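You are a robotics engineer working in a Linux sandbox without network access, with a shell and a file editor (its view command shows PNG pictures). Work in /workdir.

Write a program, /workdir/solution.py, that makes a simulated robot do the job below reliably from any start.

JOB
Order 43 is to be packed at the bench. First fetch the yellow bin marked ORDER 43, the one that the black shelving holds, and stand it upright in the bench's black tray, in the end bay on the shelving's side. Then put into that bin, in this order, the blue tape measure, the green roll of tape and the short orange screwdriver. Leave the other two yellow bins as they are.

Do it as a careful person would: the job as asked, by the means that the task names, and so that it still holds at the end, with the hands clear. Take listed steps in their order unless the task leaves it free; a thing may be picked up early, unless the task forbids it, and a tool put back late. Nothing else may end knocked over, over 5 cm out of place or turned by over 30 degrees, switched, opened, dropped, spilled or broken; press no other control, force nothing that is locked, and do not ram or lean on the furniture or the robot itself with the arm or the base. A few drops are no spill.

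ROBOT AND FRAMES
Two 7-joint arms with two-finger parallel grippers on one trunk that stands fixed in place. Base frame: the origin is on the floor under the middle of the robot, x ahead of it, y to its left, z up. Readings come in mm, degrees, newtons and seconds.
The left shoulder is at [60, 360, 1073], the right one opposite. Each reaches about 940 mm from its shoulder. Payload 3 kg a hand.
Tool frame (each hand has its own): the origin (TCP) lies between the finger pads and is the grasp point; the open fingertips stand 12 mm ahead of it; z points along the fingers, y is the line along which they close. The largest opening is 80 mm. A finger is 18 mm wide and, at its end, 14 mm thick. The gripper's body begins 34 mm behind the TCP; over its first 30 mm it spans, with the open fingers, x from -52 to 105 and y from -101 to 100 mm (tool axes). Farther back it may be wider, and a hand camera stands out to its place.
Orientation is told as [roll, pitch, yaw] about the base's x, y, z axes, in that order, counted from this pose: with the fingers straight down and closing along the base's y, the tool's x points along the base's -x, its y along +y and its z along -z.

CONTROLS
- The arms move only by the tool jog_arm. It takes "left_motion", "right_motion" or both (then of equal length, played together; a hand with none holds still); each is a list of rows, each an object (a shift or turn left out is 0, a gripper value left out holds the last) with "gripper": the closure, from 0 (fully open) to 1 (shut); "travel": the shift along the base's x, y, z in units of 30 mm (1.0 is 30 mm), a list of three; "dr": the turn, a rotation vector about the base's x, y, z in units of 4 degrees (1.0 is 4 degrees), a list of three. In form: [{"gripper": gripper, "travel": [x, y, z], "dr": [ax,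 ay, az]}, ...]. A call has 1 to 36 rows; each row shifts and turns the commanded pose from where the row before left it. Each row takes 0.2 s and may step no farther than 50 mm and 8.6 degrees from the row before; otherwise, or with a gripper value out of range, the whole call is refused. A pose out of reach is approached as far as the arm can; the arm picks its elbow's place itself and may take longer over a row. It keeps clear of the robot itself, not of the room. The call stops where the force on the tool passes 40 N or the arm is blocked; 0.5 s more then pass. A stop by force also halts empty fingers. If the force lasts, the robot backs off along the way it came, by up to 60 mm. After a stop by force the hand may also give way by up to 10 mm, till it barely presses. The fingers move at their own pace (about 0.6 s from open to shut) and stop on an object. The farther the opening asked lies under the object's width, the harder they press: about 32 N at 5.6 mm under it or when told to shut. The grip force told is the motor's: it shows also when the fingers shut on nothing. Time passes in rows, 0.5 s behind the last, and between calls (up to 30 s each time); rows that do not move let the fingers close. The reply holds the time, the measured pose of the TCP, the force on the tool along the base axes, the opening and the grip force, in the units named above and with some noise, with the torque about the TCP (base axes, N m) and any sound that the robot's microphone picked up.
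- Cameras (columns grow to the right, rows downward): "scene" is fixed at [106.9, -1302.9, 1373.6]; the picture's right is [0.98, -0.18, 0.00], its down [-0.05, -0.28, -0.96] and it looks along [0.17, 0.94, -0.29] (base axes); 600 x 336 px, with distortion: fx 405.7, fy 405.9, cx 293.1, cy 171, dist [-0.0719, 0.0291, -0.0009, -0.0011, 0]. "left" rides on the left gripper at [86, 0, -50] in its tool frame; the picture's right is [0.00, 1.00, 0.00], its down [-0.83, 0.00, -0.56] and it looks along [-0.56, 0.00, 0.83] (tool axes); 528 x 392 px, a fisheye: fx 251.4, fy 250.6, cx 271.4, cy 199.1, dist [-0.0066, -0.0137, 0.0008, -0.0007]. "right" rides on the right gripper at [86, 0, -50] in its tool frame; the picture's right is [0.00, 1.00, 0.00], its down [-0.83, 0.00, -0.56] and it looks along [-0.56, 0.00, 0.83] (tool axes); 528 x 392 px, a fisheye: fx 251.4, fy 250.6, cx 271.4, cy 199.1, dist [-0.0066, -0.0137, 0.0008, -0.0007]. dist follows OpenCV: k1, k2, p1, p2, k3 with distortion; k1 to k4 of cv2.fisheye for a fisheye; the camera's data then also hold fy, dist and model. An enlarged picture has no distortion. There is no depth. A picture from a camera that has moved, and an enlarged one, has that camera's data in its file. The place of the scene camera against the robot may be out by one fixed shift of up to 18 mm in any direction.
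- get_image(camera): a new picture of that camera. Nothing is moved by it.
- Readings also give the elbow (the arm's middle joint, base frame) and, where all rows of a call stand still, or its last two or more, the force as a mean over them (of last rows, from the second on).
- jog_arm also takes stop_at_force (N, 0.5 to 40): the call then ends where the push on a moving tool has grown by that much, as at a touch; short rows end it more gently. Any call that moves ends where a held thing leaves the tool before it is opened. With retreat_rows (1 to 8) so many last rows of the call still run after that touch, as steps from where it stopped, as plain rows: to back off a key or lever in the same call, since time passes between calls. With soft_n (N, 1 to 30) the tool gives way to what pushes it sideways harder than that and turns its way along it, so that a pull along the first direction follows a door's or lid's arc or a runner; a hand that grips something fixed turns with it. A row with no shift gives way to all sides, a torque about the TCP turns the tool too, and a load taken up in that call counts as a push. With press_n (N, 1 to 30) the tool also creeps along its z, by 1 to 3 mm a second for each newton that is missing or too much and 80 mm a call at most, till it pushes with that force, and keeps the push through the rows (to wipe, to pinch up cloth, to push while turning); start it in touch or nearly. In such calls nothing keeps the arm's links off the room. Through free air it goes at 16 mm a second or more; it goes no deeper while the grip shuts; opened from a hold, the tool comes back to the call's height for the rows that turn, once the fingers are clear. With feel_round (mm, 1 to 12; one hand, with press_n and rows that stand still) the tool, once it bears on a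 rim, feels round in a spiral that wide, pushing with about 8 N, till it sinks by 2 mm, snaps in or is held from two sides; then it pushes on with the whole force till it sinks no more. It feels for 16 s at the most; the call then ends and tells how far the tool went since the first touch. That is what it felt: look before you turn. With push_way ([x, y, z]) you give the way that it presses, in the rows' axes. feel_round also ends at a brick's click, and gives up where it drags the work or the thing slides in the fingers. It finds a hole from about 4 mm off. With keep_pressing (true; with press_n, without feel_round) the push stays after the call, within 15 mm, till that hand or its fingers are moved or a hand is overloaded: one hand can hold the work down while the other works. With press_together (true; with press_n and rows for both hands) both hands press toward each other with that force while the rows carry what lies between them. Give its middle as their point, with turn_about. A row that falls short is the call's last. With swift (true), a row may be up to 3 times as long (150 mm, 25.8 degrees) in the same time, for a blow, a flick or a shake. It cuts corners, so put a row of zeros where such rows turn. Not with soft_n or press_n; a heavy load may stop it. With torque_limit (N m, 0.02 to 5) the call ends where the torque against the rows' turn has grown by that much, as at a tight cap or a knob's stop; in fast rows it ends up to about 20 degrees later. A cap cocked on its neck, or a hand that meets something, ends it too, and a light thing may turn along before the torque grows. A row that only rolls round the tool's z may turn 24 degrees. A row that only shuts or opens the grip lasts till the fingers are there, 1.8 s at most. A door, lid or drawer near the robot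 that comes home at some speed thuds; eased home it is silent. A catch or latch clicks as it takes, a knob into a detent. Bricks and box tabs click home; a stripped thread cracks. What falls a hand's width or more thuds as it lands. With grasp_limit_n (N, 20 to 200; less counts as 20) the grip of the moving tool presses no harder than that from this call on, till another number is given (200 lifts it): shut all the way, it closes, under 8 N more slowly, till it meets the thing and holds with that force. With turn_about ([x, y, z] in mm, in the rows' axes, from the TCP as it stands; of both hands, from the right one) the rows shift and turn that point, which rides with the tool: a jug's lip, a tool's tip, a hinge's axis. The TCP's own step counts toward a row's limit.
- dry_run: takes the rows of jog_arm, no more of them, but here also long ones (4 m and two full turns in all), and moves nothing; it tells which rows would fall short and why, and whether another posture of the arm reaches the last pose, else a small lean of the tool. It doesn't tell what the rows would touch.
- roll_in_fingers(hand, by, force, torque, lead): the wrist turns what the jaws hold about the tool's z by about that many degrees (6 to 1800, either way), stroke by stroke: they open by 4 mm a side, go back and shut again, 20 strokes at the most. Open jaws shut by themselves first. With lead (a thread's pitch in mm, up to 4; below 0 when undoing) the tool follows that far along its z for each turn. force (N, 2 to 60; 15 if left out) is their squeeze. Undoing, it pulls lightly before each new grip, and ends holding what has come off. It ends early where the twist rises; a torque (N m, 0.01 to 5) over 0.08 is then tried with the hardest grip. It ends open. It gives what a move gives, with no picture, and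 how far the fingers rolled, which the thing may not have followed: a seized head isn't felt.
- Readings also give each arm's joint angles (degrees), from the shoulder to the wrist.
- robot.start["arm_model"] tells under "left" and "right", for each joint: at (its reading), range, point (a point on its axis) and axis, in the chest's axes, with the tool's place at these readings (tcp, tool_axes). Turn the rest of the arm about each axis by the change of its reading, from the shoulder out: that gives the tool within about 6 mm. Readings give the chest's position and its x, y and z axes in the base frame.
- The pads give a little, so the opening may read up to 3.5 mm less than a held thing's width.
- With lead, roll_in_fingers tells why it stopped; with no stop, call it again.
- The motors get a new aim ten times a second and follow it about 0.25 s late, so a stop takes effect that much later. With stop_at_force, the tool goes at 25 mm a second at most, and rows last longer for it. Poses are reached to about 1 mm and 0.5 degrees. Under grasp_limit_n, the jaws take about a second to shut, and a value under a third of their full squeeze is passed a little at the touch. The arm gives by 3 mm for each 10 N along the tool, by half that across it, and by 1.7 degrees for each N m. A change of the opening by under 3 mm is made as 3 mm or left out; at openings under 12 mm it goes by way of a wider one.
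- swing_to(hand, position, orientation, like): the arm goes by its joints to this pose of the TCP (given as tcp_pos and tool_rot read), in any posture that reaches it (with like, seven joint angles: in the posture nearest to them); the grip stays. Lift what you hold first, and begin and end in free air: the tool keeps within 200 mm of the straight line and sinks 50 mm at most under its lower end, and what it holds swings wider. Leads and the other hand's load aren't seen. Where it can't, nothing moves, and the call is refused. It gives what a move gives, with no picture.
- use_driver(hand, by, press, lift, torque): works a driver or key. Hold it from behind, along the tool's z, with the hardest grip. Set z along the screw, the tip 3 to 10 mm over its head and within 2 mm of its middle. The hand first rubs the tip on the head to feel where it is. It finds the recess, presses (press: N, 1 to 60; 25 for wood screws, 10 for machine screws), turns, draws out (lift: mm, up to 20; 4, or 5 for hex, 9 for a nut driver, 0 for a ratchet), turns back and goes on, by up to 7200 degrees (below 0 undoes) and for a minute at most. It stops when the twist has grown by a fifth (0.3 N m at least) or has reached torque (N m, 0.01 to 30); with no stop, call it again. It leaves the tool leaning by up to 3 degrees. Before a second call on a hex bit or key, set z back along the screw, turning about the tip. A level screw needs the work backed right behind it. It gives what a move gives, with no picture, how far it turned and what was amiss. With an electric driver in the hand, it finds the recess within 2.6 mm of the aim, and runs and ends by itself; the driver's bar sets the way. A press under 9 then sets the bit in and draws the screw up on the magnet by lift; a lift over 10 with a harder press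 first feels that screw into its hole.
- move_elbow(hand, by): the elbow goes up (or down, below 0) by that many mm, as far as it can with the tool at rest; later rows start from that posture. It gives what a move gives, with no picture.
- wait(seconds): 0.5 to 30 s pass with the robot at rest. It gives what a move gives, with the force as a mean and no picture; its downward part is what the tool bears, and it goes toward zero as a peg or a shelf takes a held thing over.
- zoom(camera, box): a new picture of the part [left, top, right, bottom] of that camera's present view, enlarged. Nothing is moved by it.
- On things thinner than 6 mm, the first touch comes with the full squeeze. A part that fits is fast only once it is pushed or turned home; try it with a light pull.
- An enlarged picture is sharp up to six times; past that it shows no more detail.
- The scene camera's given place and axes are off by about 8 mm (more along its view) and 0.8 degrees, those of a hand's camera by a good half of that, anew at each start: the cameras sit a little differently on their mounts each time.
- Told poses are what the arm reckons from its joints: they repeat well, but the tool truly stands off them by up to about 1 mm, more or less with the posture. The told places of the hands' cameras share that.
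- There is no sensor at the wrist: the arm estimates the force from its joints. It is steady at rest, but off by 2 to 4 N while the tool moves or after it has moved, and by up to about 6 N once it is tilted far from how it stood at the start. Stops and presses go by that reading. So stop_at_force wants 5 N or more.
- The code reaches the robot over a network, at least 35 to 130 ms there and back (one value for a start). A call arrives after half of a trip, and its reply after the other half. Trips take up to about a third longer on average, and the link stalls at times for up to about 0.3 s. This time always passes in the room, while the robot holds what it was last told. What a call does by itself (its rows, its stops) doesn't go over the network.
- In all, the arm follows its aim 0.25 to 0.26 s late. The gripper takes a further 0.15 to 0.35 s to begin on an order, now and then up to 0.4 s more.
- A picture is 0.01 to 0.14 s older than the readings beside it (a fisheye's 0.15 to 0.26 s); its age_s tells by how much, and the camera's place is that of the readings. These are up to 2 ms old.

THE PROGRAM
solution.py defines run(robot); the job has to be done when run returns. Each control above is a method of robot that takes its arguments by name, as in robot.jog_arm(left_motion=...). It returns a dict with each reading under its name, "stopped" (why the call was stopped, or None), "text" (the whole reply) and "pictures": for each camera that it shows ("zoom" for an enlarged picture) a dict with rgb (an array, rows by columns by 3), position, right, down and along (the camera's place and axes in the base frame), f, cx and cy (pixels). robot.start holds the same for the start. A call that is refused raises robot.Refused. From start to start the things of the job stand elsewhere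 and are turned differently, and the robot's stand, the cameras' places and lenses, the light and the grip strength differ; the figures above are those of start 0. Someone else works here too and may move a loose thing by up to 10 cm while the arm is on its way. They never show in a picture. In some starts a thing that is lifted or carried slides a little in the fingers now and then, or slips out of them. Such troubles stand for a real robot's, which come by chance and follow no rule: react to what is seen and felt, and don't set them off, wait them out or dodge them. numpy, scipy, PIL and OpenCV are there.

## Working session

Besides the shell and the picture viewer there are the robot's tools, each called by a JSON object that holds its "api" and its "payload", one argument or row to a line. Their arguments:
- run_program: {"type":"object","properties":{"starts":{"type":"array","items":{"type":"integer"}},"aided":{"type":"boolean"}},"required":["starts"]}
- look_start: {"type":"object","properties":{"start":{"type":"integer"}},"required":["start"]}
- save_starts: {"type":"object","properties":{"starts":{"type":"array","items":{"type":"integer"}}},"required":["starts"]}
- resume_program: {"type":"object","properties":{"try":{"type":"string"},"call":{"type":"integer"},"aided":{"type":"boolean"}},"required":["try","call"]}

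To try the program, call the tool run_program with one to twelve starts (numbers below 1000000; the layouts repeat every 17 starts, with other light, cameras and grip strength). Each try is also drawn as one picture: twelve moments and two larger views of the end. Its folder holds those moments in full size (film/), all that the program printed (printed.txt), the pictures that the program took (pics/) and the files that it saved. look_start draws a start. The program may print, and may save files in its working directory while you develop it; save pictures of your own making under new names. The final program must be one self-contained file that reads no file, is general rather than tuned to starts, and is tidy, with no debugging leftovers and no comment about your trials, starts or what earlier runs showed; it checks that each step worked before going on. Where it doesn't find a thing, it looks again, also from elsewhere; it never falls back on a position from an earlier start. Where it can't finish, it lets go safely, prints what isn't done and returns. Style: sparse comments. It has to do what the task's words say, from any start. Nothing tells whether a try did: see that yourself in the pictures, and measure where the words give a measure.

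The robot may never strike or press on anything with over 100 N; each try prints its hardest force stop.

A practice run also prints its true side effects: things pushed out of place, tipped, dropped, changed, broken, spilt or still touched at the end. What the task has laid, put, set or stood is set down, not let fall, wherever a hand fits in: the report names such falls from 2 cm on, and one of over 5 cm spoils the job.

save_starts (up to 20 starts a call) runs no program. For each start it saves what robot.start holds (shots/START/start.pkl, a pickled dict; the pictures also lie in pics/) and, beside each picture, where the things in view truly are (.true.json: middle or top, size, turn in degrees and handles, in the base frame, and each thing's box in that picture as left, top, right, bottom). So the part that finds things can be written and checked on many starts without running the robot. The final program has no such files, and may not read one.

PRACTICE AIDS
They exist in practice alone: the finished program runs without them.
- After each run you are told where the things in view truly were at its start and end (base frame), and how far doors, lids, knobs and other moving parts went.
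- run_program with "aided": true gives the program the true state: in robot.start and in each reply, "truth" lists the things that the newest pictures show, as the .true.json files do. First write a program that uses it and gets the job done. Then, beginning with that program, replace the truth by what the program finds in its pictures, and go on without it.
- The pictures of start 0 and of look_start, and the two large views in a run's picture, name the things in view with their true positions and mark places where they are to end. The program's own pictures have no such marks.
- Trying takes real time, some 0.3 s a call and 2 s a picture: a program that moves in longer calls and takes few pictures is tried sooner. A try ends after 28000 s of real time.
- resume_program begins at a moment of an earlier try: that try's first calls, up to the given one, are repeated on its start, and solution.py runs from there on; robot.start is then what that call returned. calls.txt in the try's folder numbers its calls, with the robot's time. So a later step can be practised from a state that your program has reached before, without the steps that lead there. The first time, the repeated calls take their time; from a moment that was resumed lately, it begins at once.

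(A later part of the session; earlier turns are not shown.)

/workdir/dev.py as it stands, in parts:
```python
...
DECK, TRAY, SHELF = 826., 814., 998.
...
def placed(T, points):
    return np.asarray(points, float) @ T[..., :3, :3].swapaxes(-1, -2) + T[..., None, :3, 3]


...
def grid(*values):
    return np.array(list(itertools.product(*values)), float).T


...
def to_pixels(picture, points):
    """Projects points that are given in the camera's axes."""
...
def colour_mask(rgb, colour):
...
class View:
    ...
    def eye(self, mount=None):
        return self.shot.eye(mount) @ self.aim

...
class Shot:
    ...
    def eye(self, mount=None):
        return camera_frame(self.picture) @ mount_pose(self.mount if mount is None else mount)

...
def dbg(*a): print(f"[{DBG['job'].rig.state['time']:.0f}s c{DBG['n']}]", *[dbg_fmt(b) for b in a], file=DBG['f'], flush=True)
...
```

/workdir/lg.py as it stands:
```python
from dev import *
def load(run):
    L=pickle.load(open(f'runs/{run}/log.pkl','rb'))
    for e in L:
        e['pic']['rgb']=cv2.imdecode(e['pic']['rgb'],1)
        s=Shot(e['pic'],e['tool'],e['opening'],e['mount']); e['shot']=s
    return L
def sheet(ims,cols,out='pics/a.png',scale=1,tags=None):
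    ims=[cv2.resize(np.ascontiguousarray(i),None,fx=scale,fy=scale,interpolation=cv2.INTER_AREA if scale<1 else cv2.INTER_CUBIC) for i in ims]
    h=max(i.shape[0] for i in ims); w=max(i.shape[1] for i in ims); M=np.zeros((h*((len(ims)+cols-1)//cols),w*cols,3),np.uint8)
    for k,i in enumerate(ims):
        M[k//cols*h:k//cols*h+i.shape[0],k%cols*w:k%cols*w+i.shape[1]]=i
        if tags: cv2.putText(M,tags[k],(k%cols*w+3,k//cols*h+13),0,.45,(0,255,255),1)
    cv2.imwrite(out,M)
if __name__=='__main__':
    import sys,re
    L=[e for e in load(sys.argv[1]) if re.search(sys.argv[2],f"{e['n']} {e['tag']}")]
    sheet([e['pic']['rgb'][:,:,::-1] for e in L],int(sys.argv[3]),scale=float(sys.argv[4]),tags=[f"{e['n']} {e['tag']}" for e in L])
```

```bash
cd /workdir; for s in 9 16; do echo == $s; grep -E 'seen bin|bin_|lowered|down|drop' runs/017_start$s/dbg.txt | cut -c1-150 | head -14; done; echo == 13; grep -E 'pick|seen scr|LOST|failed|grip' runs/017_start13/dbg.txt | sed -n '/c1[89][0-9]\]/,$p' | cut -c1-120 | head -50
```

```text
== 9
[34s c23] seen bin [ 121.4 -833.5  998. ] -89.4 rest 0 fit 0.97 err [ 1.4 -0.5] -0.4 tilt 0
[40s c27] seen bin [ 122.4 -833.1  998. ] -89.4 rest 0 fit 0.97 err [ 2.4 -0.1] -0.4 tilt 0
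[42s c30] seen bin [ 122.  -833.2  998. ] -89.3 rest 0 fit 0.98 err [ 2.  -0.2] -0.3 tilt 0
[53s c36]   bin_lifted true (120.00 -839.00 1119.00) -179.00 tilt 10 foot 1033.00 in tool [   2.5 -119.5   41.5] w 2.90
[61s c41]   bin_above true (443.00 -305.00 1068.00) 90.00 tilt 0 foot 1004.00 in tool [   1.7 -119.7   41.9] w 2.90
[69s c44] lowered right above goal [-0.2  0.5  9.5] expected 10
[82s c52] seen bin [ 417.  -314.2  814. ] -179.7 rest 0 fit 0.97 err [2.  2.8] 0.3 tilt 0
[125s c78] lowered right above goal [-1.  -0.4  4. ] expected 4
[155s c100] seen bin [ 416.5 -317.5  814. ] -179.4 rest 0 fit 0.98 err [ 1.5 -0.5] 0.6 tilt 0
[157s c102] drop [[75. 18. 50.]] [90.6 15.   0. ] 5.82
[168s c106] lowered right above goal [ 0.2 -0.4  6.3] expected 5.82
[169s c108]   down tape measure true (342.00 -337.00 852.00) 91.00 tilt 0 foot 818.00 in tool [-4.3  0.  17.9] w 31.90
[181s c117] seen bin [ 415.1 -317.3  814. ] -179.6 rest 0 fit 0.94 err [ 0.1 -0.3] 0.4 tilt 0
[208s c137] seen bin [ 415.4 -317.7  814. ] -179.6 rest 0 fit 0.92 err [ 0.4 -0.7] 0.4 tilt 0
== 16
[36s c23] seen bin [ 168.6 -784.6  998. ] -89.5 rest 0 fit 0.97 err [-1.4 -1.6] -0.5 tilt 0
[41s c27] seen bin [ 169.8 -784.3  998. ] -89.6 rest 0 fit 0.97 err [-0.2 -1.3] -0.6 tilt 0
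[44s c30] seen bin [ 169.7 -784.5  998. ] -89.5 rest 0 fit 0.96 err [-0.3 -1.5] -0.5 tilt 0
[54s c36]   bin_lifted true (168.00 -790.00 1119.00) -180.00 tilt 10 foot 1033.00 in tool [   1.  -119.3   41.8] w 2.90
[61s c41]   bin_above true (492.00 -256.00 1068.00) 90.00 tilt 1 foot 1002.00 in tool [   0.8 -120.    40.9] w 2.90
[70s c44] lowered right above goal [ 0.4 -0.3  8.8] expected 10
[82s c52] seen bin [ 454.4 -245.8  814. ] -179.8 rest 0 fit 0.98 err [0.4 0.2] 0.2 tilt 0
[123s c77] lowered right above goal [-0.3 -0.4  5.8] expected 4
[154s c100] seen bin [ 454.6 -245.8  814. ] -179.6 rest 0 fit 0.98 err [0.6 0.2] 0.4 tilt 0
[155s c102] drop [[75. 20. 50.]] [90.4 20.   0. ] 5.82
[166s c106] lowered right above goal [ 0.1 -0.1  5.6] expected 5.82
[167s c108]   down tape measure true (379.00 -267.00 852.00) -89.00 tilt 0 foot 818.00 in tool [-5.5  0.8 16.9] w 32.00
[178s c117] seen bin [ 453.9 -246.5  814. ] -179.9 rest 0 fit 0.94 err [-0.1 -0.5] 0.1 tilt 0
[230s c152] lowered left above goal [ 0.2  0.2 19.5] expected 4
== 13
[280s c189] pick screwdriver left False cost 17.46 [898.6  19.3 845. ] [157.7  40.    0. ] [  19.1   52.4    3.3   77.8 
[294s c197] seen screwdriver [877.8  84.6 826. ] 167.7 rest 0 fit 0.81 err [-3.2 -2.4] 4.7 tilt 22
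[294s c197] pick screwdriver left False cost 3.85 [903.2  79.1 845. ] [167.7  40.    0. ] [  21.7   49.3   -4.5   83.2  
[298s c201] seen screwdriver [877.4  85.7 826. ] 166.9 rest 0 fit 0.83 err [-3.6 -1.3] 3.9 tilt 22
[298s c201] pick screwdriver left False cost 3.21 [902.8  79.8 845. ] [166.9  40.    0. ] [  20.6   49.2   -3.3   83.4  
[302s c204] seen screwdriver [877.7  86.  826. ] 165.9 rest 0 fit 0.80 err [-3.3 -1. ] 2.9 tilt 22
[302s c204] pick screwdriver left False cost 3.55 [903.   79.7 845. ] [165.9  40.    0. ] [  19.4   49.2   -1.9   83.4  
[311s c209] grip 35.10 41.80
[335s c223] pick screwdriver right True cost 5.04 [750.5  67.6 845. ] [105.9 -15.    0. ] [ 25.5  60.2   3.1  46.3  12.7
[348s c232] seen screwdriver [747.8  86.8 826. ] 107.1 rest 0 fit 0.88 err [-0.2 -4.2] 2.1 tilt 22
[348s c232] pick screwdriver left False cost 2.53 [755.4  61.9 845. ] [-72.9  10.    0. ] [ 28.   58.   -4.4  47.5  -3.7
[362s c241] seen screwdriver [745.   86.9 826. ] 108.1 rest 0 fit 0.84 err [-3.  -4.1] 3.1 tilt 22
[362s c241] pick screwdriver left False cost 0.27 [753.   62.2 845. ] [-71.9  10.    0. ] [ 28.1  57.2  -4.4  48.9  -3.6
[366s c244] seen screwdriver [745.  87. 826.] 107.4 rest 0 fit 0.84 err [-3. -4.] 2.4 tilt 22
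[366s c244] pick screwdriver right True cost 5.33 [752.8  62.2 845. ] [107.4 -15.    0. ] [ 25.   61.1   3.3  44.6  12.5
[380s c253] seen screwdriver [747.5  86.8 826. ] 107.8 rest 0 fit 0.89 err [-0.5 -4.2] 2.8 tilt 22
[380s c253] pick screwdriver left False cost 2.53 [755.4  62.1 845. ] [-72.2  10.    0. ] [ 28.   58.2  -4.4  47.2  -3.6
[394s c262] seen screwdriver [745.2  87.1 826. ] 108.1 rest 0 fit 0.85 err [-2.8 -3.9] 3.1 tilt 22
[394s c262] pick screwdriver left False cost 0.13 [753.2  62.4 845. ] [-71.9  10.    0. ] [ 28.1  57.3  -4.4  48.8  -3.6
[398s c265] seen screwdriver [745.   86.8 826. ] 107.7 rest 0 fit 0.84 err [-3.  -4.2] 2.7 tilt 22
[398s c265] pick screwdriver right True cost 5.46 [753.  62. 845.] [107.7 -15.    0. ] [ 25.   61.3   3.3  44.1  12.5  7
[413s c274] seen screwdriver [747.4  86.8 826. ] 107.7 rest 0 fit 0.88 err [-0.6 -4.2] 2.7 tilt 22
[413s c274] pick screwdriver left False cost 2.53 [755.3  62.  845. ] [-72.3  10.    0. ] [ 28.   58.1  -4.4  47.3  -3.6
[429s c284] seen screwdriver [745.1  86.9 826. ] 108.0 rest 0 fit 0.85 err [-2.9 -4.1] 3.0 tilt 22
[429s c284] pick screwdriver left False cost 0.23 [753.1  62.2 845. ] [-72.  10.   0.] [ 28.1  57.3  -4.4  48.8  -3.6  8
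[433s c287] seen screwdriver [745.3  86.8 826. ] 107.3 rest 0 fit 0.83 err [-2.7 -4.2] 2.3 tilt 22
[445s c295] seen screwdriver [747.3  87.7 826. ] 107.0 rest 0 fit 0.81 err [-0.7 -3.3] 2.0 tilt 22
[445s c295] pick screwdriver left False cost 2.53 [754.9  62.8 845. ] [-73.  10.   0.] [ 28.   57.6  -4.4  48.3  -3.7  8
[458s c303] seen screwdriver [745.  87. 826.] 107.8 rest 0 fit 0.85 err [-3. -4.] 2.8 tilt 22
[458s c303] pick screwdriver left False cost 0.24 [753.   62.2 845. ] [-72.2  10.    0. ] [ 28.1  57.1  -4.4  49.1  -3.6
[461s c306] seen screwdriver [745.1  86.8 826. ] 107.5 rest 0 fit 0.85 err [-2.9 -4.2] 2.5 tilt 22
[461s c306] pick screwdriver right True cost 5.39 [752.9  62.  845. ] [107.5 -15.    0. ] [ 25.   61.2   3.3  44.4  12.5
[476s c315] seen screwdriver [747.5  87.3 826. ] 107.4 rest 0 fit 0.88 err [-0.5 -3.7] 2.4 tilt 22
[476s c315] pick screwdriver left False cost 2.53 [755.3  62.5 845. ] [-72.6  10.   -0. ] [ 28.   57.9  -4.4  47.7  -3.6
[493s c325] seen screwdriver [745.2  86.8 826. ] 107.8 rest 0 fit 0.85 err [-2.8 -4.2] 2.8 tilt 22
[493s c325] pick screwdriver left False cost 0.23 [753.2  62.  845. ] [-72.2  10.    0. ] [ 28.1  57.2  -4.4  48.9  -3.6
[497s c328] seen screwdriver [745.   86.8 826. ] 107.7 rest 0 fit 0.84 err [-3.  -4.2] 2.7 tilt 22
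[497s c328] pick screwdriver right True cost 5.42 [752.9  62.  845. ] [107.7 -15.    0. ] [ 25.   61.3   3.3  44.3  12.5
[511s c337] seen screwdriver [747.6  87.3 826. ] 107.2 rest 0 fit 0.88 err [-0.4 -3.7] 2.2 tilt 22
[511s c337] pick screwdriver left False cost 2.53 [755.3  62.4 845. ] [-72.8  10.    0. ] [ 28.   57.9  -4.4  47.8  -3.7
[526s c347] seen screwdriver [745.2  87.  826. ] 108.5 rest 0 fit 0.85 err [-2.8 -4. ] 3.5 tilt 22
[526s c347] pick screwdriver left False cost 0.25 [753.4  62.4 845. ] [-71.5  10.    0. ] [ 28.   57.5  -4.4  48.4  -3.5
[529s c350] seen screwdriver [745.3  86.9 826. ] 107.8 rest 0 fit 0.84 err [-2.7 -4.1] 2.8 tilt 22
[529s c350] pick screwdriver left False cost 0.40 [753.2  62.2 845. ] [-72.2  10.   -0. ] [ 28.1  57.2  -4.4  48.9  -3.6
[538s c355] grip 35.10 42.30
[542s c359] LOST [716.3  52.5 934.1]
[556s c368] seen screwdriver [690.7  35.8 826. ] 123.7 rest 0 fit 0.83 err [3.7 0.8] -6.3 tilt 78
[556s c368] pick screwdriver right True cost 2.54 [705.2  14.2 845. ] [123.7  10.    0. ] [ 34.5  43.8  -1.5  73.9 -10.1
[562s c372] seen screwdriver [690.3  36.1 826. ] 123.7 rest 0 fit 0.87 err [3.3 1.1] -6.3 tilt 78
[562s c372] pick screwdriver right True cost 0.11 [704.8  14.5 845. ] [123.7  10.    0. ] [ 34.6  43.8  -1.5  74.  -10.1
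```

```bash
cd /workdir; python3 - <<'E'
from lg import *
A=[e for e in load('017_start3') if e['tag']=='seen tape measure' and e['n'] in (57,76,85)]+[e for e in load('017_start1') if e['tag'].endswith('tape measure') and e['n'] in (105,111,115)]
ims=[]
for e in A:
    im=e['pic']['rgb'][:,:,::-1].copy(); m=colour_mask(e['pic']['rgb'],'blue'); c,_=cv2.findContours(m,cv2.RETR_LIST,cv2.CHAIN_APPROX_NONE); cv2.drawContours(im,c,-1,(0,0,255),1); ims.append(im)
sheet(ims,3,scale=.8,tags=[f"{e['n']} {e['tag']}" for e in A])
E
```

```text
(no output)
```

View /workdir/pics/a.png

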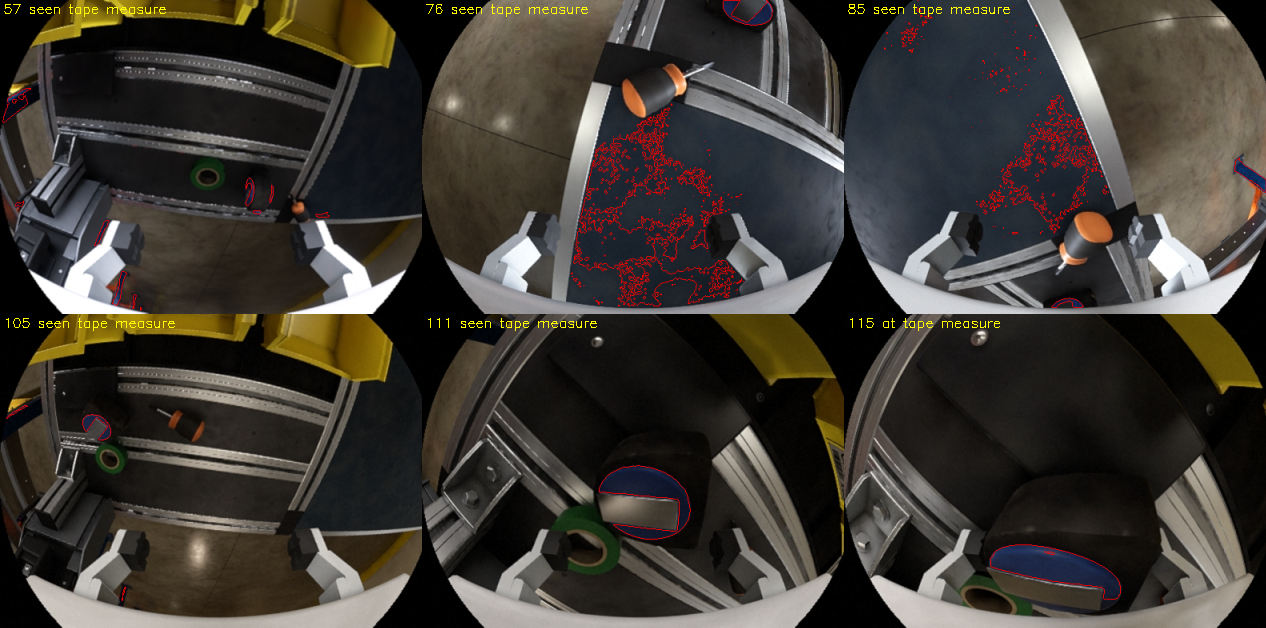

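```bash
cd /workdir; grep -A12 '"right tray bay"' shots/0/pics/000_left.true.json | tr -d ' \n' | cut -c1-300; echo; cat > cs.py <<'E'
from lg import *
import glob,os
def px(sh,pts):
    loc=placed(np.linalg.inv(sh.eye()),pts); u,v=to_pixels(sh.picture,loc)
    ok=(loc[:,2]>.55*np.linalg.norm(loc,axis=1))&(u>0)&(u<527)&(v>0)&(v<255)
    return u[ok].astype(int),v[ok].astype(int)
for d in sorted(glob.glob('runs/01[2-9]*/log.pkl')+glob.glob('runs/0[2-9]*/log.pkl')):
    run=d.split('/')[1]; L=load(run); M=[];B=[]
    for e in L:
        if e['bay'] is None or not e['tag'].startswith(('seen tape','seen roll','seen scr','cal')): continue
        sh=e['shot']; rgb=cv2.GaussianBlur(e['pic']['rgb'].astype(np.float32),(0,0),.7); hsv=cv2.cvtColor(rgb,cv2.COLOR_RGB2HSV)
        u,v=px(sh,placed(e['bay'],grid(np.arange(260,470,8),np.arange(520,680,8),[DECK]).T))
        if len(u)>100: 
            h=hsv[v,u]; M.append(np.r_[np.percentile(h[:,0],[50,95]),np.percentile(h[:,1],[50,95])*100,np.median(h[:,2])])
        t=[t for t in e['truth'] or [] if t['name']=='tape measure']
        if t and e['tag'].startswith('seen tape') and t[0]['tilt']<5:
            c=np.array(t[0]['centre']); u,v=px(sh,c+grid(*[np.arange(-30,31,1.5)]*2,[-20,0,20,30]).T)
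            h=hsv[v,u]; h=h[(h[:,0]>200)&(h[:,0]<250)&(h[:,1]*h[:,2]>12)]
            if len(h)>30:
                ch=h[:,1]*h[:,2]; h=h[ch>np.percentile(ch,60)]; B.append(np.r_[np.percentile(h[:,0],[5,50]),np.percentile(h[:,1],[5,50])*100,np.median(h[:,2])])
    if M and B:
        M=np.array(M);B=np.array(B); print(run,'mat h50,h95,s50,s95,v',np.median(M,0).round(),'max s',M[:,2:4].max(0).round(),'| tape h5,h50,s5,s50,v',np.median(B,0).round(),'min s',B[:,2:4].min(0).round())
E
python3 cs.py
```

```text
{"time_s":0.0,"things":[{"name":"partsbin","centre":[170.0,-783.0,1061.0],"size":[142.0,269.0,127.0],"yaw":-179.0,"tilt":0,"foot_top_z":[998.0,1125.0]},{"name":"righttraybay","top":[483.0,-256.0,814.0],"size":[158.0,326.0],"yaw":-90.0},{"name":"tapemeasure","centre":[889.0,-117.0,859.0],"size":[72.0

012_start14 mat h50,h95,s50,s95,v [205. 214.  25.  31.  42.] max s [25. 31.] | tape h5,h50,s5,s50,v [222. 224.  42.  50. 122.] min s [33. 41.]
013_start0 mat h50,h95,s50,s95,v [214. 221.  30.  35.  36.] max s [31. 36.] | tape h5,h50,s5,s50,v [223. 224.  52.  61. 140.] min s [43. 57.]
013_start1 mat h50,h95,s50,s95,v [198. 209.  19.  25.  25.] max s [19. 25.] | tape h5,h50,s5,s50,v [222. 224.  39.  48.  87.] min s [39. 48.]
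013_start2 mat h50,h95,s50,s95,v [211. 216.  20.  24.  57.] max s [23. 27.] | tape h5,h50,s5,s50,v [224. 225.  49.  58.  99.] min s [44. 54.]
013_start8 mat h50,h95,s50,s95,v [204. 209.  19.  22.  59.] max s [21. 24.] | tape h5,h50,s5,s50,v [222. 224.  40.  52.  91.] min s [37. 48.]
017_start1 mat h50,h95,s50,s95,v [199. 209.  18.  24.  29.] max s [18. 25.] | tape h5,h50,s5,s50,v [222. 223.  37.  49. 104.] min s [33. 43.]
017_start12 mat h50,h95,s50,s95,v [208. 211.  31.  34.  42.] max s [31. 34.] | tape h5,h50,s5,s50,v [222. 223.  47.  59. 123.] min s [27. 42.]
017_start13 mat h50,h95,s50,s95,v [189. 200.  15.  20.  29.] max s [16. 22.] | tape h5,h50,s5,s50,v [222. 223.  41.  51.  68.] min s [40. 50.]
017_start16 mat h50,h95,s50,s95,v [217. 226.  21.  25.  34.] max s [28. 35.] | tape h5,h50,s5,s50,v [223. 224.  51.  60. 124.] min s [46. 59.]
017_start3 mat h50,h95,s50,s95,v [215. 219.  35.  40.  36.] max s [38. 43.] | tape h5,h50,s5,s50,v [224. 225.  54.  63.  75.] min s [48. 61.]
017_start9 mat h50,h95,s50,s95,v [194. 199.  15.  19.  83.] max s [18. 23.] | tape h5,h50,s5,s50,v [222. 223.  37.  48. 135.] min s [34. 45.]
```

```bash
cd /workdir; cat > sl.py <<'E'
import glob,re,sys,numpy as np
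for f in sorted(sum((glob.glob(f'runs/{p}*/dbg.txt') for p in sys.argv[1:]),[])):
    out=[];cur=None
    for l in open(f):
        m=re.search(r'\]   (at|lifted|above|over|down|bin_lifted|bin_above) ?(\w*).* in tool \[(.*)\]',l)
        if m:
            v=np.array(m[3].split(),float)
            if m[1] in('at','bin_lifted'): cur=[m[2][:4] or 'bin',v if m[1]!='at' else None,'']; out.append(cur)
            elif cur[1] is None: cur[1]=v
            elif np.abs(v-cur[1])[[0,2]].max()>2.5 and m[1]!='down': cur[2]+=f' {m[1]}{(v-cur[1])[[0,2]].round(0)}'
        if 'LOST' in l and cur: cur[2]+=' LOST'
    print(f.split('/')[1],' | '.join(c[0]+c[2] for c in out))
E
python3 sl.py 013 017
```

```text
013_start0 true | tape LOST | tape | roll | scre | scre | scre
013_start1 true | tape
013_start2 true | tape | roll | roll | scre | scre
013_start8 true | tape | roll | scre | scre | scre | scre
017_start1 true | tape | tape LOST | tape
017_start12 true | tape | tape | roll LOST | roll | scre
017_start13 true bin_above[ 4. 30.] | tape LOST | tape | roll | roll | scre | scre LOST | scre
017_start16 true | tape | tape | roll LOST | roll LOST | roll above[-3.  5.] | scre | scre
017_start3 true | tape | tape | roll LOST | roll LOST | roll above[3. 1.] | scre | scre
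017_start9 true | tape | tape | roll | scre | scre
```

```bash
cd /workdir; ls; wc -l src/*.py; cat build.sh; cat src/a_geo.py src/b_things.py src/c_arm.py
```

```text
ba.py
binfit.pkl
build.sh
colstat.py
common.py
cs.py
dev.py
ev.sh
ex.py
f2.py
fam.py
fitbin.py
fitin.py
fititems.py
kin.py
lg.py
lib.py
mont.py
o1.txt
o2.txt
ov.py
pics
runs
shots
simik.py
sl.py
solution.py
src
src_v1
start0
summ.py
t1.py
t2.py
t3.py
t4.py
t5.py
t6.py
t_arm.py
v1.py
  109 src/a_geo.py
  112 src/b_things.py
  118 src/c_arm.py
  202 src/d_see.py
   59 src/e_rig.py
  214 src/f_plan.py
  383 src/g_job.py
   51 src/z_dbg.py
 1248 total
#!/bin/bash
cd /workdir/src
if [ "$1" = final ]; then cat a_geo.py b_things.py c_arm.py d_see.py e_rig.py f_plan.py g_job.py | grep -v '#DBG' > ../solution.py
else cat a_geo.py b_things.py c_arm.py d_see.py e_rig.py f_plan.py g_job.py z_dbg.py > ../solution.py; fi
cat a_geo.py b_things.py c_arm.py d_see.py e_rig.py f_plan.py g_job.py z_dbg.py > ../dev.py
python3 -m pyflakes ../solution.py 2>/dev/null; python3 -c "import ast;ast.parse(open('../solution.py').read())"
"""Packs order 43: fetches its bin from the shelving into the tray and fills it. Units: mm and degrees."""
import itertools
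from dataclasses import dataclass

import cv2
import numpy as np
from scipy.spatial.transform import Rotation

DECK, TRAY, SHELF = 826., 814., 998.
DOWN = np.diag([-1., 1., -1.])
UP = np.array([0., 0., 1.])
OTHER = {'left': 'right', 'right': 'left'}


class Trouble(Exception):
    """A step that did not work."""


# ---------------------------------------------------------------- geometry

def turn(yaw=0., pitch=0., roll=0.):
    angles = np.stack(np.broadcast_arrays(pitch, roll, yaw), -1)
    return Rotation.from_euler('yxz', angles, degrees=True).as_matrix()


def pose(position=(0., 0., 0.), axes=np.eye(3)):
    position = np.asarray(position, float)
    T = np.zeros(np.broadcast_shapes(position.shape[:-1], axes.shape[:-2]) + (4, 4))
    T[..., :3, :3], T[..., :3, 3], T[..., 3, 3] = axes, position, 1
    return T


def tool_pose(position, yaw=0., pitch=0., roll=0.):
    """Fingers down; a positive pitch raises the camera's side."""
    return pose(position, turn(yaw, pitch, roll) @ DOWN)


def shifted(T, by):
    return pose(by) @ T


def backed(T, by):
    return T @ pose([0, 0, -by])


def placed(T, points):
    return np.asarray(points, float) @ T[..., :3, :3].swapaxes(-1, -2) + T[..., None, :3, 3]


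def heading(T):
    return np.degrees(np.arctan2(T[..., 1, 0], T[..., 0, 0]))


def wrapped(angle):
    return (angle + 180) % 360 - 180


def rotation_between(A, B):
    return Rotation.from_matrix(B[..., :3, :3] @ A[..., :3, :3].swapaxes(-1, -2)).as_rotvec(degrees=True)


def distance(A, B):
    return np.linalg.norm(A[..., :3, 3] - B[..., :3, 3], axis=-1)


def grid(*values):
    return np.array(list(itertools.product(*values)), float).T


def beads(a, b, radius, pitch=None):
    """A row of balls [x, y, z, radius] from a to b."""
    count = int(np.ceil(np.linalg.norm(np.subtract(b, a)) / (pitch or 1.4 * radius))) + 1
    return np.c_[np.linspace(a, b, count), np.full(count, radius)]


def circle(radius, count=20):
    angle = np.linspace(0, 2 * np.pi, count, endpoint=False)
    return radius * np.c_[np.cos(angle), np.sin(angle)]


def balls_at(T, balls):
    centres = placed(T, balls[:, :3])
    return np.concatenate([centres, np.broadcast_to(balls[:, 3:], centres.shape[:-1] + (1,))], -1)


def boxes_at(T, corners):
    return [(np.linalg.inv(T @ pose(np.add(a, b) / 2)), np.abs(np.subtract(b, a)) / 2) for a, b in corners]


def box_gaps(balls, boxes):
    """The distance of each ball from the nearest box."""
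    points = np.ascontiguousarray(balls[..., :3].reshape(-1, 3).T, np.float32)
    nearest = np.full(points.shape[1], 1e3, np.float32)
    for inverse, half in boxes:
        inverse = inverse.astype(np.float32)
        out = np.abs(inverse[:3, :3] @ points + inverse[:3, 3:]) - half[:, None].astype(np.float32)
        nearest = np.minimum(nearest, np.sqrt((np.maximum(out, 0) ** 2).sum(0)) + np.minimum(out.max(0), 0))
    return nearest.reshape(balls.shape[:-1]) - balls[..., 3]


def ball_gaps(balls, others):
    """The distance of each ball from the nearest of the others."""
    nearest = np.full(balls.shape[:-1], 1e3, np.float32)
    x, y, z = np.moveaxis(balls[..., :3], -1, 0).astype(np.float32)
    for a, b, c, radius in np.asarray(others, np.float32):
        nearest = np.minimum(nearest, np.sqrt((x - a) ** 2 + (y - b) ** 2 + (z - c) ** 2) - radius)
    return nearest - balls[..., 3]


# ---------------------------------------------------------------- the things

@dataclass(eq=False)
class Thing:
    name: str
    colour: str
    radius: float
    pieces: list        # convex parts as a camera sees them
    balls: np.ndarray   # its bulk
    rests: list         # per way of lying: its pose over a spot, and its holds
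    slot: float = 0.    # where along the bin it is to go
    seat: tuple = (0, 0, 0)     # where in the tool a hold comes to lie
    pitches: tuple = ()         # of the tool when it takes the thing for the bin: least, best, most


def piece(corners, coloured=True, anchor=(0, 0, 0)):
    """A convex part; the part with the nearer anchor hides the other."""
    return np.vstack([anchor, corners]), coloured


def block(a, b):
    return grid(*zip(a, b)).T


def prism(outline, y0, y1):
    return np.array([(x, y, z) for x, z in outline for y in (y0, y1)], float)


def lathe(*rings):
    return np.vstack([np.c_[np.full(16, x), circle(radius, 16) * [1, .9]] for x, radius in rings])


def puck(radius, z0, z1):
    return np.array([(x, y, z) for x, y in circle(radius, 28) for z in (z0, z1)])


def bin_pieces():
    side = [(-118, 0), (94, 0), (125, 25), (134.5, 69), (117.5, 126), (-116, 126)]
    half = [62.5 + z / 31 for _, z in side]
    parts = [[(x, sign * y, z) for (x, z), y in zip(side[:4], half) for sign in (1, -1)],
             [(x, sign * y, z) for (x, z), y in ((side[0], half[0]), (side[5], half[5])) for sign in (1, -1)],
             block((-134.5, -70.5, 116), (-116, 70.5, 126)), block((-118, -66.5, 0), (92, 66.5, 6))]
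    for sign in (1, -1):
        parts.append([(x, sign * (y - inset), z) for (x, z), y in zip(side, half) for inset in (0, 3)])
        parts.append(block((-134.5, sign * 60, 116), (117.5, sign * 70.5, 126)))
    return [piece(part) for part in parts]


def tape_measure_pieces():
    disc = circle(26) + [-1.5, 1]
    button = placed(pose((21.4, 0, 27.3), turn(0, 38)), puck(1, -1.2, 1.2) * [9.2, 7.8, 1])
    return [piece(prism([*circle(34) * [1, .94] - .5, (34, -32), (-33, -32)], -15.7, 15.7), False),
            piece(prism(disc, 15.7, 18.3), True, (0, 31, 0)), piece(prism(disc, -15.7, -18.3), True, (0, -31, 0)),
            piece(block((-21, -18.3, -11), (17.5, -18.6, 11)), False, (0, -33, 0)),
            piece(block((-12, 18.3, -18), (9, 19.7, 25.5)), False, (0, 33, 0)), piece(button, True, (21, 0, 27))]


def screwdriver_pieces():
    cap, neck = (-38, 17.6), (-6.3, 12.8)
    return [piece(lathe((-45.5, 9), (-42.7, 14.4), cap), True, (-68, 0, 0)),
            piece(lathe(cap, (-25, 17.5), neck), False, (-10, 0, 0)),
            piece(lathe(neck, (.6, 13.8), (4.3, 13.2)), True, (-2, 0, 0)),
            piece(lathe((4.3, 3), (47.5, 3)), False, (10, 0, 0))]


# A hold: its x and height over the spot, the tool's yaw, the width gripped, a cost, and whether it suits the bin.
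FLAT_HOLDS = [(0, 19, yaw, 67 if yaw % 180 == 0 else 71, yaw % 180 / 30, True) for yaw in (0, 90, 180, 270)]
TAPE_MEASURE = Thing(
    'tape measure', 'blue', 52, tape_measure_pieces(),
    np.array([(x, 0, z, 16) for x, z in circle(18, 10)] + [(x, 0, -22, 11) for x in (-24, 0, 24)]),
    [(pose((0, 0, 33.3)), [(x, 52, yaw, 32, abs(x) / 3, x == 0) for x in (0, -12, 12) for yaw in (0, 180)]
      + [(0, 36, yaw, 70, 14, False) for yaw in (90, 270)]),
     (pose((0, 0, 16), turn(0, 0, 90)), FLAT_HOLDS), (pose((0, 0, 16), turn(0, 0, -90)), FLAT_HOLDS)],
    slot=75, pitches=(5, 15, 25))
ROLL = Thing(
    'roll of tape', 'green', 34, [piece(puck(31, -9.5, 9.5)), piece(puck(18, 9.5, 9.6), False, (0, 0, 1)),
                                  piece(puck(18, -9.5, -9.6), False, (0, 0, -1))],
    np.array([(x, y, 0, 9.5) for x, y in circle(21.5, 16)]),
    [(pose((0, 0, 9.5)), [(0, 9.5, yaw, 62, 0, True) for yaw in range(0, 360, 10)]),
     (pose((0, 0, 31), turn(0, 0, 90)), [(0, 42, yaw, 19, 0, True) for yaw in (0, 180)])],
    slot=-9, seat=(-4, 0, 9), pitches=(-15, 10, 35))
SCREWDRIVER = Thing(
    'screwdriver', 'orange', 52, screwdriver_pieces(),
    np.vstack([[(-30, 0, 0, 17), (-22, 0, 0, 17), (-12, 0, 0, 14), (-4, 0, 0, 12)], beads((10, 0, -1), (44, 0, -4), 3.5)]),
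    [(pose((0, 0, 15.5), turn(0, 5)), [(x, 19, yaw, width, cost, yaw == 0 and cost == 0) for yaw in (0, 180)
                                       for x, width, cost in ((-26, 35, 0), (-15, 32, 4), (-2, 27, 9))])],
    slot=-9, pitches=(-15, 10, 25))
ITEMS = (TAPE_MEASURE, ROLL, SCREWDRIVER)

# The bin's x points to its low front; its origin lies under its middle.
BIN = Thing('bin', 'yellow', 165, bin_pieces(),
            np.array([(x, y, z, 14) for x, y, z in grid(np.linspace(-104, 120, 5), (-57, 57), (14, 64, 113)).T]),
            [(pose(), [])])
BIN_OUTLINE = [((-134.5, -71, 0), (134.5, 71, 127))]
BIN_WALLS = [((-134, -71, 0), (-118, 71, 127)), ((128, -71, 0), (134, 71, 70)), ((108, -71, 0), (134, 71, 20))] + [
    ((-134, sign * inner, 0), (front, sign * 71, top))
    for sign in (1, -1) for inner, front, top in ((59, 134, 60), (61, 130, 120), (68, 122, 127))]
BIN_FLOOR, BIN_TOP, BIN_WALL = 4., 127., 3.
BIN_GRIP = np.array([-120., 0., 100.])      # on the back wall, under its lip
BIN_HELD = np.linalg.inv(tool_pose(BIN_GRIP + [-1, 0, 1], 90, 0, -2))

# The fixed furniture, from the floor under the middle of the end bay.
TOPS = [((-230, -135, 700), (520, 1100, TRAY)), ((167, -135, 700), (520, 1100, DECK)),
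        ((-230, 430, 700), (520, 1100, DECK)), ((-230, -135, 700), (520, -85, DECK)),
        ((-230, -135, 700), (-166, 1100, DECK)), ((168, -66, 700), (243, 70, 836)),
        ((-755, -900, 940), (125, -430, SHELF))]
FITTINGS = [((395, -130, DECK), (490, 45, 1185)), ((350, -115, DECK), (400, -35, 1000)),
            ((310, -85, DECK), (360, -35, 880)), ((-160, 690, DECK), (250, 1100, 930)),
            ((-755, -900, 1391), (125, -430, 1450)),
            ((80, -475, 0), (125, -430, 1450)), ((-755, -475, 0), (-710, -430, 1450))]


# ---------------------------------------------------------------- the arms

# link, then a ball about the right shoulder with all joints at zero; the left arm is its mirror image
LINK_BALLS = np.array([
    (0, 0, -60, 0, 60), (0, 0, 0, -120, 62), (0, 0, 0, -180, 62),
    (1, 0, 65, 0, 60), (1, 0, 25, 70, 58), (1, 0, 0, 120, 58), (1, 0, 0, 170, 58),
    (2, 0, 0, 216, 58), (2, 25, 25, 265, 55), (2, 82, 60, 316, 54), (2, 82, 20, 316, 54),
    (3, 82, -20, 316, 54), (3, 82, -60, 316, 54), (3, 30, -25, 365, 55), (3, 0, 0, 411, 57),
    (4, 0, 0, 460, 56), (4, 0, 10, 495, 48), (4, 0, 52, 530, 40), (4, 0, 80, 570, 32), (4, 0, 88, 610, 32),
    (4, 0, 92, 650, 34), (4, 0, 82, 700, 48), (4, 0, 35, 700, 50),
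    (5, 0, -9, 700, 50), (5, -45, 0, 690, 48), (5, -88, 0, 655, 46), (5, -88, 0, 705, 46), (5, -88, 0, 740, 46)])
PALM_BALLS = np.vstack(
    [beads((0, -84, -54), (0, 84, -54), 18), beads((0, -78, -86), (0, 78, -86), 23),
     beads((0, 0, -140), (0, 0, -170), 45, 30), beads((34, 0, -118), (-34, 0, -118), 10, 68),
     beads((30, 0, -95), (78, 0, -75), 6), beads((-45, 0, -51), (-45, 0, -74), 8), [(93, 0, -60, 16)],
     [(x, y, z, 5) for x, z in ((95, -49), (82, -58), (104, -62), (91, -71)) for y in (-8, 8)]]
    + [beads((x, -96, -40), (x, 96, -40), 6, 24) for x in (-11, 11)])
NO_BALLS = np.zeros((0, 4))
SWING_BEND = 44.    # a straighter elbow leaves a swing's end too near to the edge of reach


def finger_balls(opening):
    one = np.array([(-3, 7, 5, 7), (3, 7, 5, 7), (0, 10, -8, 10), (0, 12, -24, 11)]) + [0, opening / 2, 0, 0]
    return np.vstack([one, one * [1, -1, 1, 1]])


def hand_balls(opening):
    return np.vstack([finger_balls(opening), PALM_BALLS])


class Arm:
    """Kinematics of one arm, for many postures at once."""

    def __init__(self, start, hand):
        model = start['arm_model'][hand]
        chest = pose(start['chest position'], np.array(start['chest axes']).T)
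        self.at = np.array(model['at'])
        self.low, self.high = np.array(model['range']).T + [[8, 8, 8, 29, 8, 8, 6], [-8, -8, -8, -8, -8, -6, -6]]
        self.points = placed(chest, model['point'])
        self.axes = np.array(model['axis']) @ chest[:3, :3].T
        self.axes /= np.linalg.norm(self.axes, axis=1, keepdims=True)
        self.twists = np.zeros((7, 4, 4))
        self.twists[:, :3, :3] = np.cross(np.eye(3), self.axes[:, None])
        self.twists[:, :3, 3] = np.cross(self.points, self.axes)
        self.tool = chest @ pose(model['tcp'], Rotation.from_matrix(np.array(model['tool_axes']).T).as_matrix())
        self.shoulder, self.side = self.points[0], np.sign(self.axes[0, 2])
        self.links = LINK_BALLS[:, 0]
        at_zero = np.linalg.inv(self.frames(np.zeros(7)))[self.links]
        self.link_points = placed(at_zero, (self.shoulder + LINK_BALLS[:, 1:4] * [1, self.side, 1])[:, None])

    def frames(self, q):
        angle = np.radians(q - self.at)[..., None, None]
        steps = np.eye(4) + np.sin(angle) * self.twists + (1 - np.cos(angle)) * (self.twists @ self.twists)
        for i in range(1, 7):
            steps[..., i, :, :] = steps[..., i - 1, :, :] @ steps[..., i, :, :]
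        return steps

    def pose(self, q):
        return self.frames(q)[..., 6, :, :] @ self.tool

    def balls(self, q):
        centres = placed(self.frames(q)[..., self.links, :, :], self.link_points)[..., 0, :]
        return np.concatenate([centres, np.broadcast_to(LINK_BALLS[:, 4:], centres.shape[:-1] + (1,))], -1)

    def solve(self, q, goals, rounds=30, bend=0.):
        """The postures nearest to q that reach the goals, and whether they do; bend is the elbow's least."""
        low = np.r_[self.low[:3], max(self.low[3], bend), self.low[4:]]
        for _ in range(rounds):
            F = self.frames(q)
            T = F[:, 6] @ self.tool
            axes = (F[..., :3, :3] @ self.axes[..., None])[..., 0]
            levers = T[:, None, :3, 3] - placed(F, self.points[:, None])[:, :, 0]
            Jt = np.concatenate([np.cross(axes, levers) / 1000, axes], -1)
            miss = np.c_[(goals - T)[..., :3, 3] / 1000, np.radians(rotation_between(T, goals))]
            step = np.degrees(Jt @ np.linalg.solve(Jt.swapaxes(1, 2) @ Jt + 1e-4 * np.eye(6), miss[..., None]))[..., 0]
            longest = np.abs(step).max(1, keepdims=True)
            q = np.clip(q + step * 15 / np.maximum(longest, 15), low, self.high)
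            if longest.max() < .02:
                break
        T = self.pose(q)
        return q, (distance(T, goals) < .5) & (np.linalg.norm(rotation_between(T, goals), axis=-1) < .3)

    def postures(self, goals, swivels=(0, -40, 40)):
        """Elbow-up postures for the goals, with the index of the goal that each one reaches."""
        index = np.repeat(np.arange(len(goals)), len(swivels))
        goals, swivel = goals[index], np.tile(swivels, len(index) // len(swivels))
        wrist = backed(goals, 210)[:, :3, 3] - self.shoulder
        far = np.hypot(wrist[:, 0], wrist[:, 1])
        q = np.zeros((len(goals), 7))
        q[:, 0] = np.degrees(np.arctan2(wrist[:, 1], wrist[:, 0])) * self.side - swivel
        q[:, 2] = swivel
        q[:, 1] = np.interp(far, [300, 800], [-30, 70]) - np.degrees(np.arctan2(wrist[:, 2], far))
        q[:, 3] = np.interp(far, [300, 600, 800], [160, 105, 45])
        q[:, 5] = np.minimum(q[:, 1] + q[:, 3], 165)
        local = self.pose(q)[:, :3, :3].swapaxes(1, 2) @ goals[:, :3, :3]
        middle = (self.low[6] + self.high[6]) / 2
        q[:, 6] = middle + wrapped(heading(local) * np.sign(self.axes[6] @ self.tool[:3, 2]) - middle)
        q, good = self.solve(np.clip(q, self.low, self.high), goals)
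        return q[good], index[good]

    def follow(self, q, goals, steps=3):
        """The postures on the straight way from q to the goals, and whether the way can be gone."""
        first = self.pose(q)
        swing = rotation_between(first, goals)
        way, good = [q], np.ones(len(q), bool)
        for part in np.linspace(0, 1, steps + 1)[1:]:
            axes = Rotation.from_rotvec(part * swing, degrees=True).as_matrix() @ first[:, :3, :3]
            q, reached = self.solve(q, pose((first + part * (goals - first))[:, :3, 3], axes), 8)
            way.append(q)
            good &= reached
        return np.stack(way, 1), good

    def strain(self, q):
        """A cost for postures near the joints' ends or with the elbow turned aside."""
        room = np.minimum(q - self.low, self.high - q)
        return (np.maximum(12 - room, 0) ** 2).sum(-1) / 30 + (q[..., 2] / 40) ** 2 + (q[..., 4] / 80) ** 2
```

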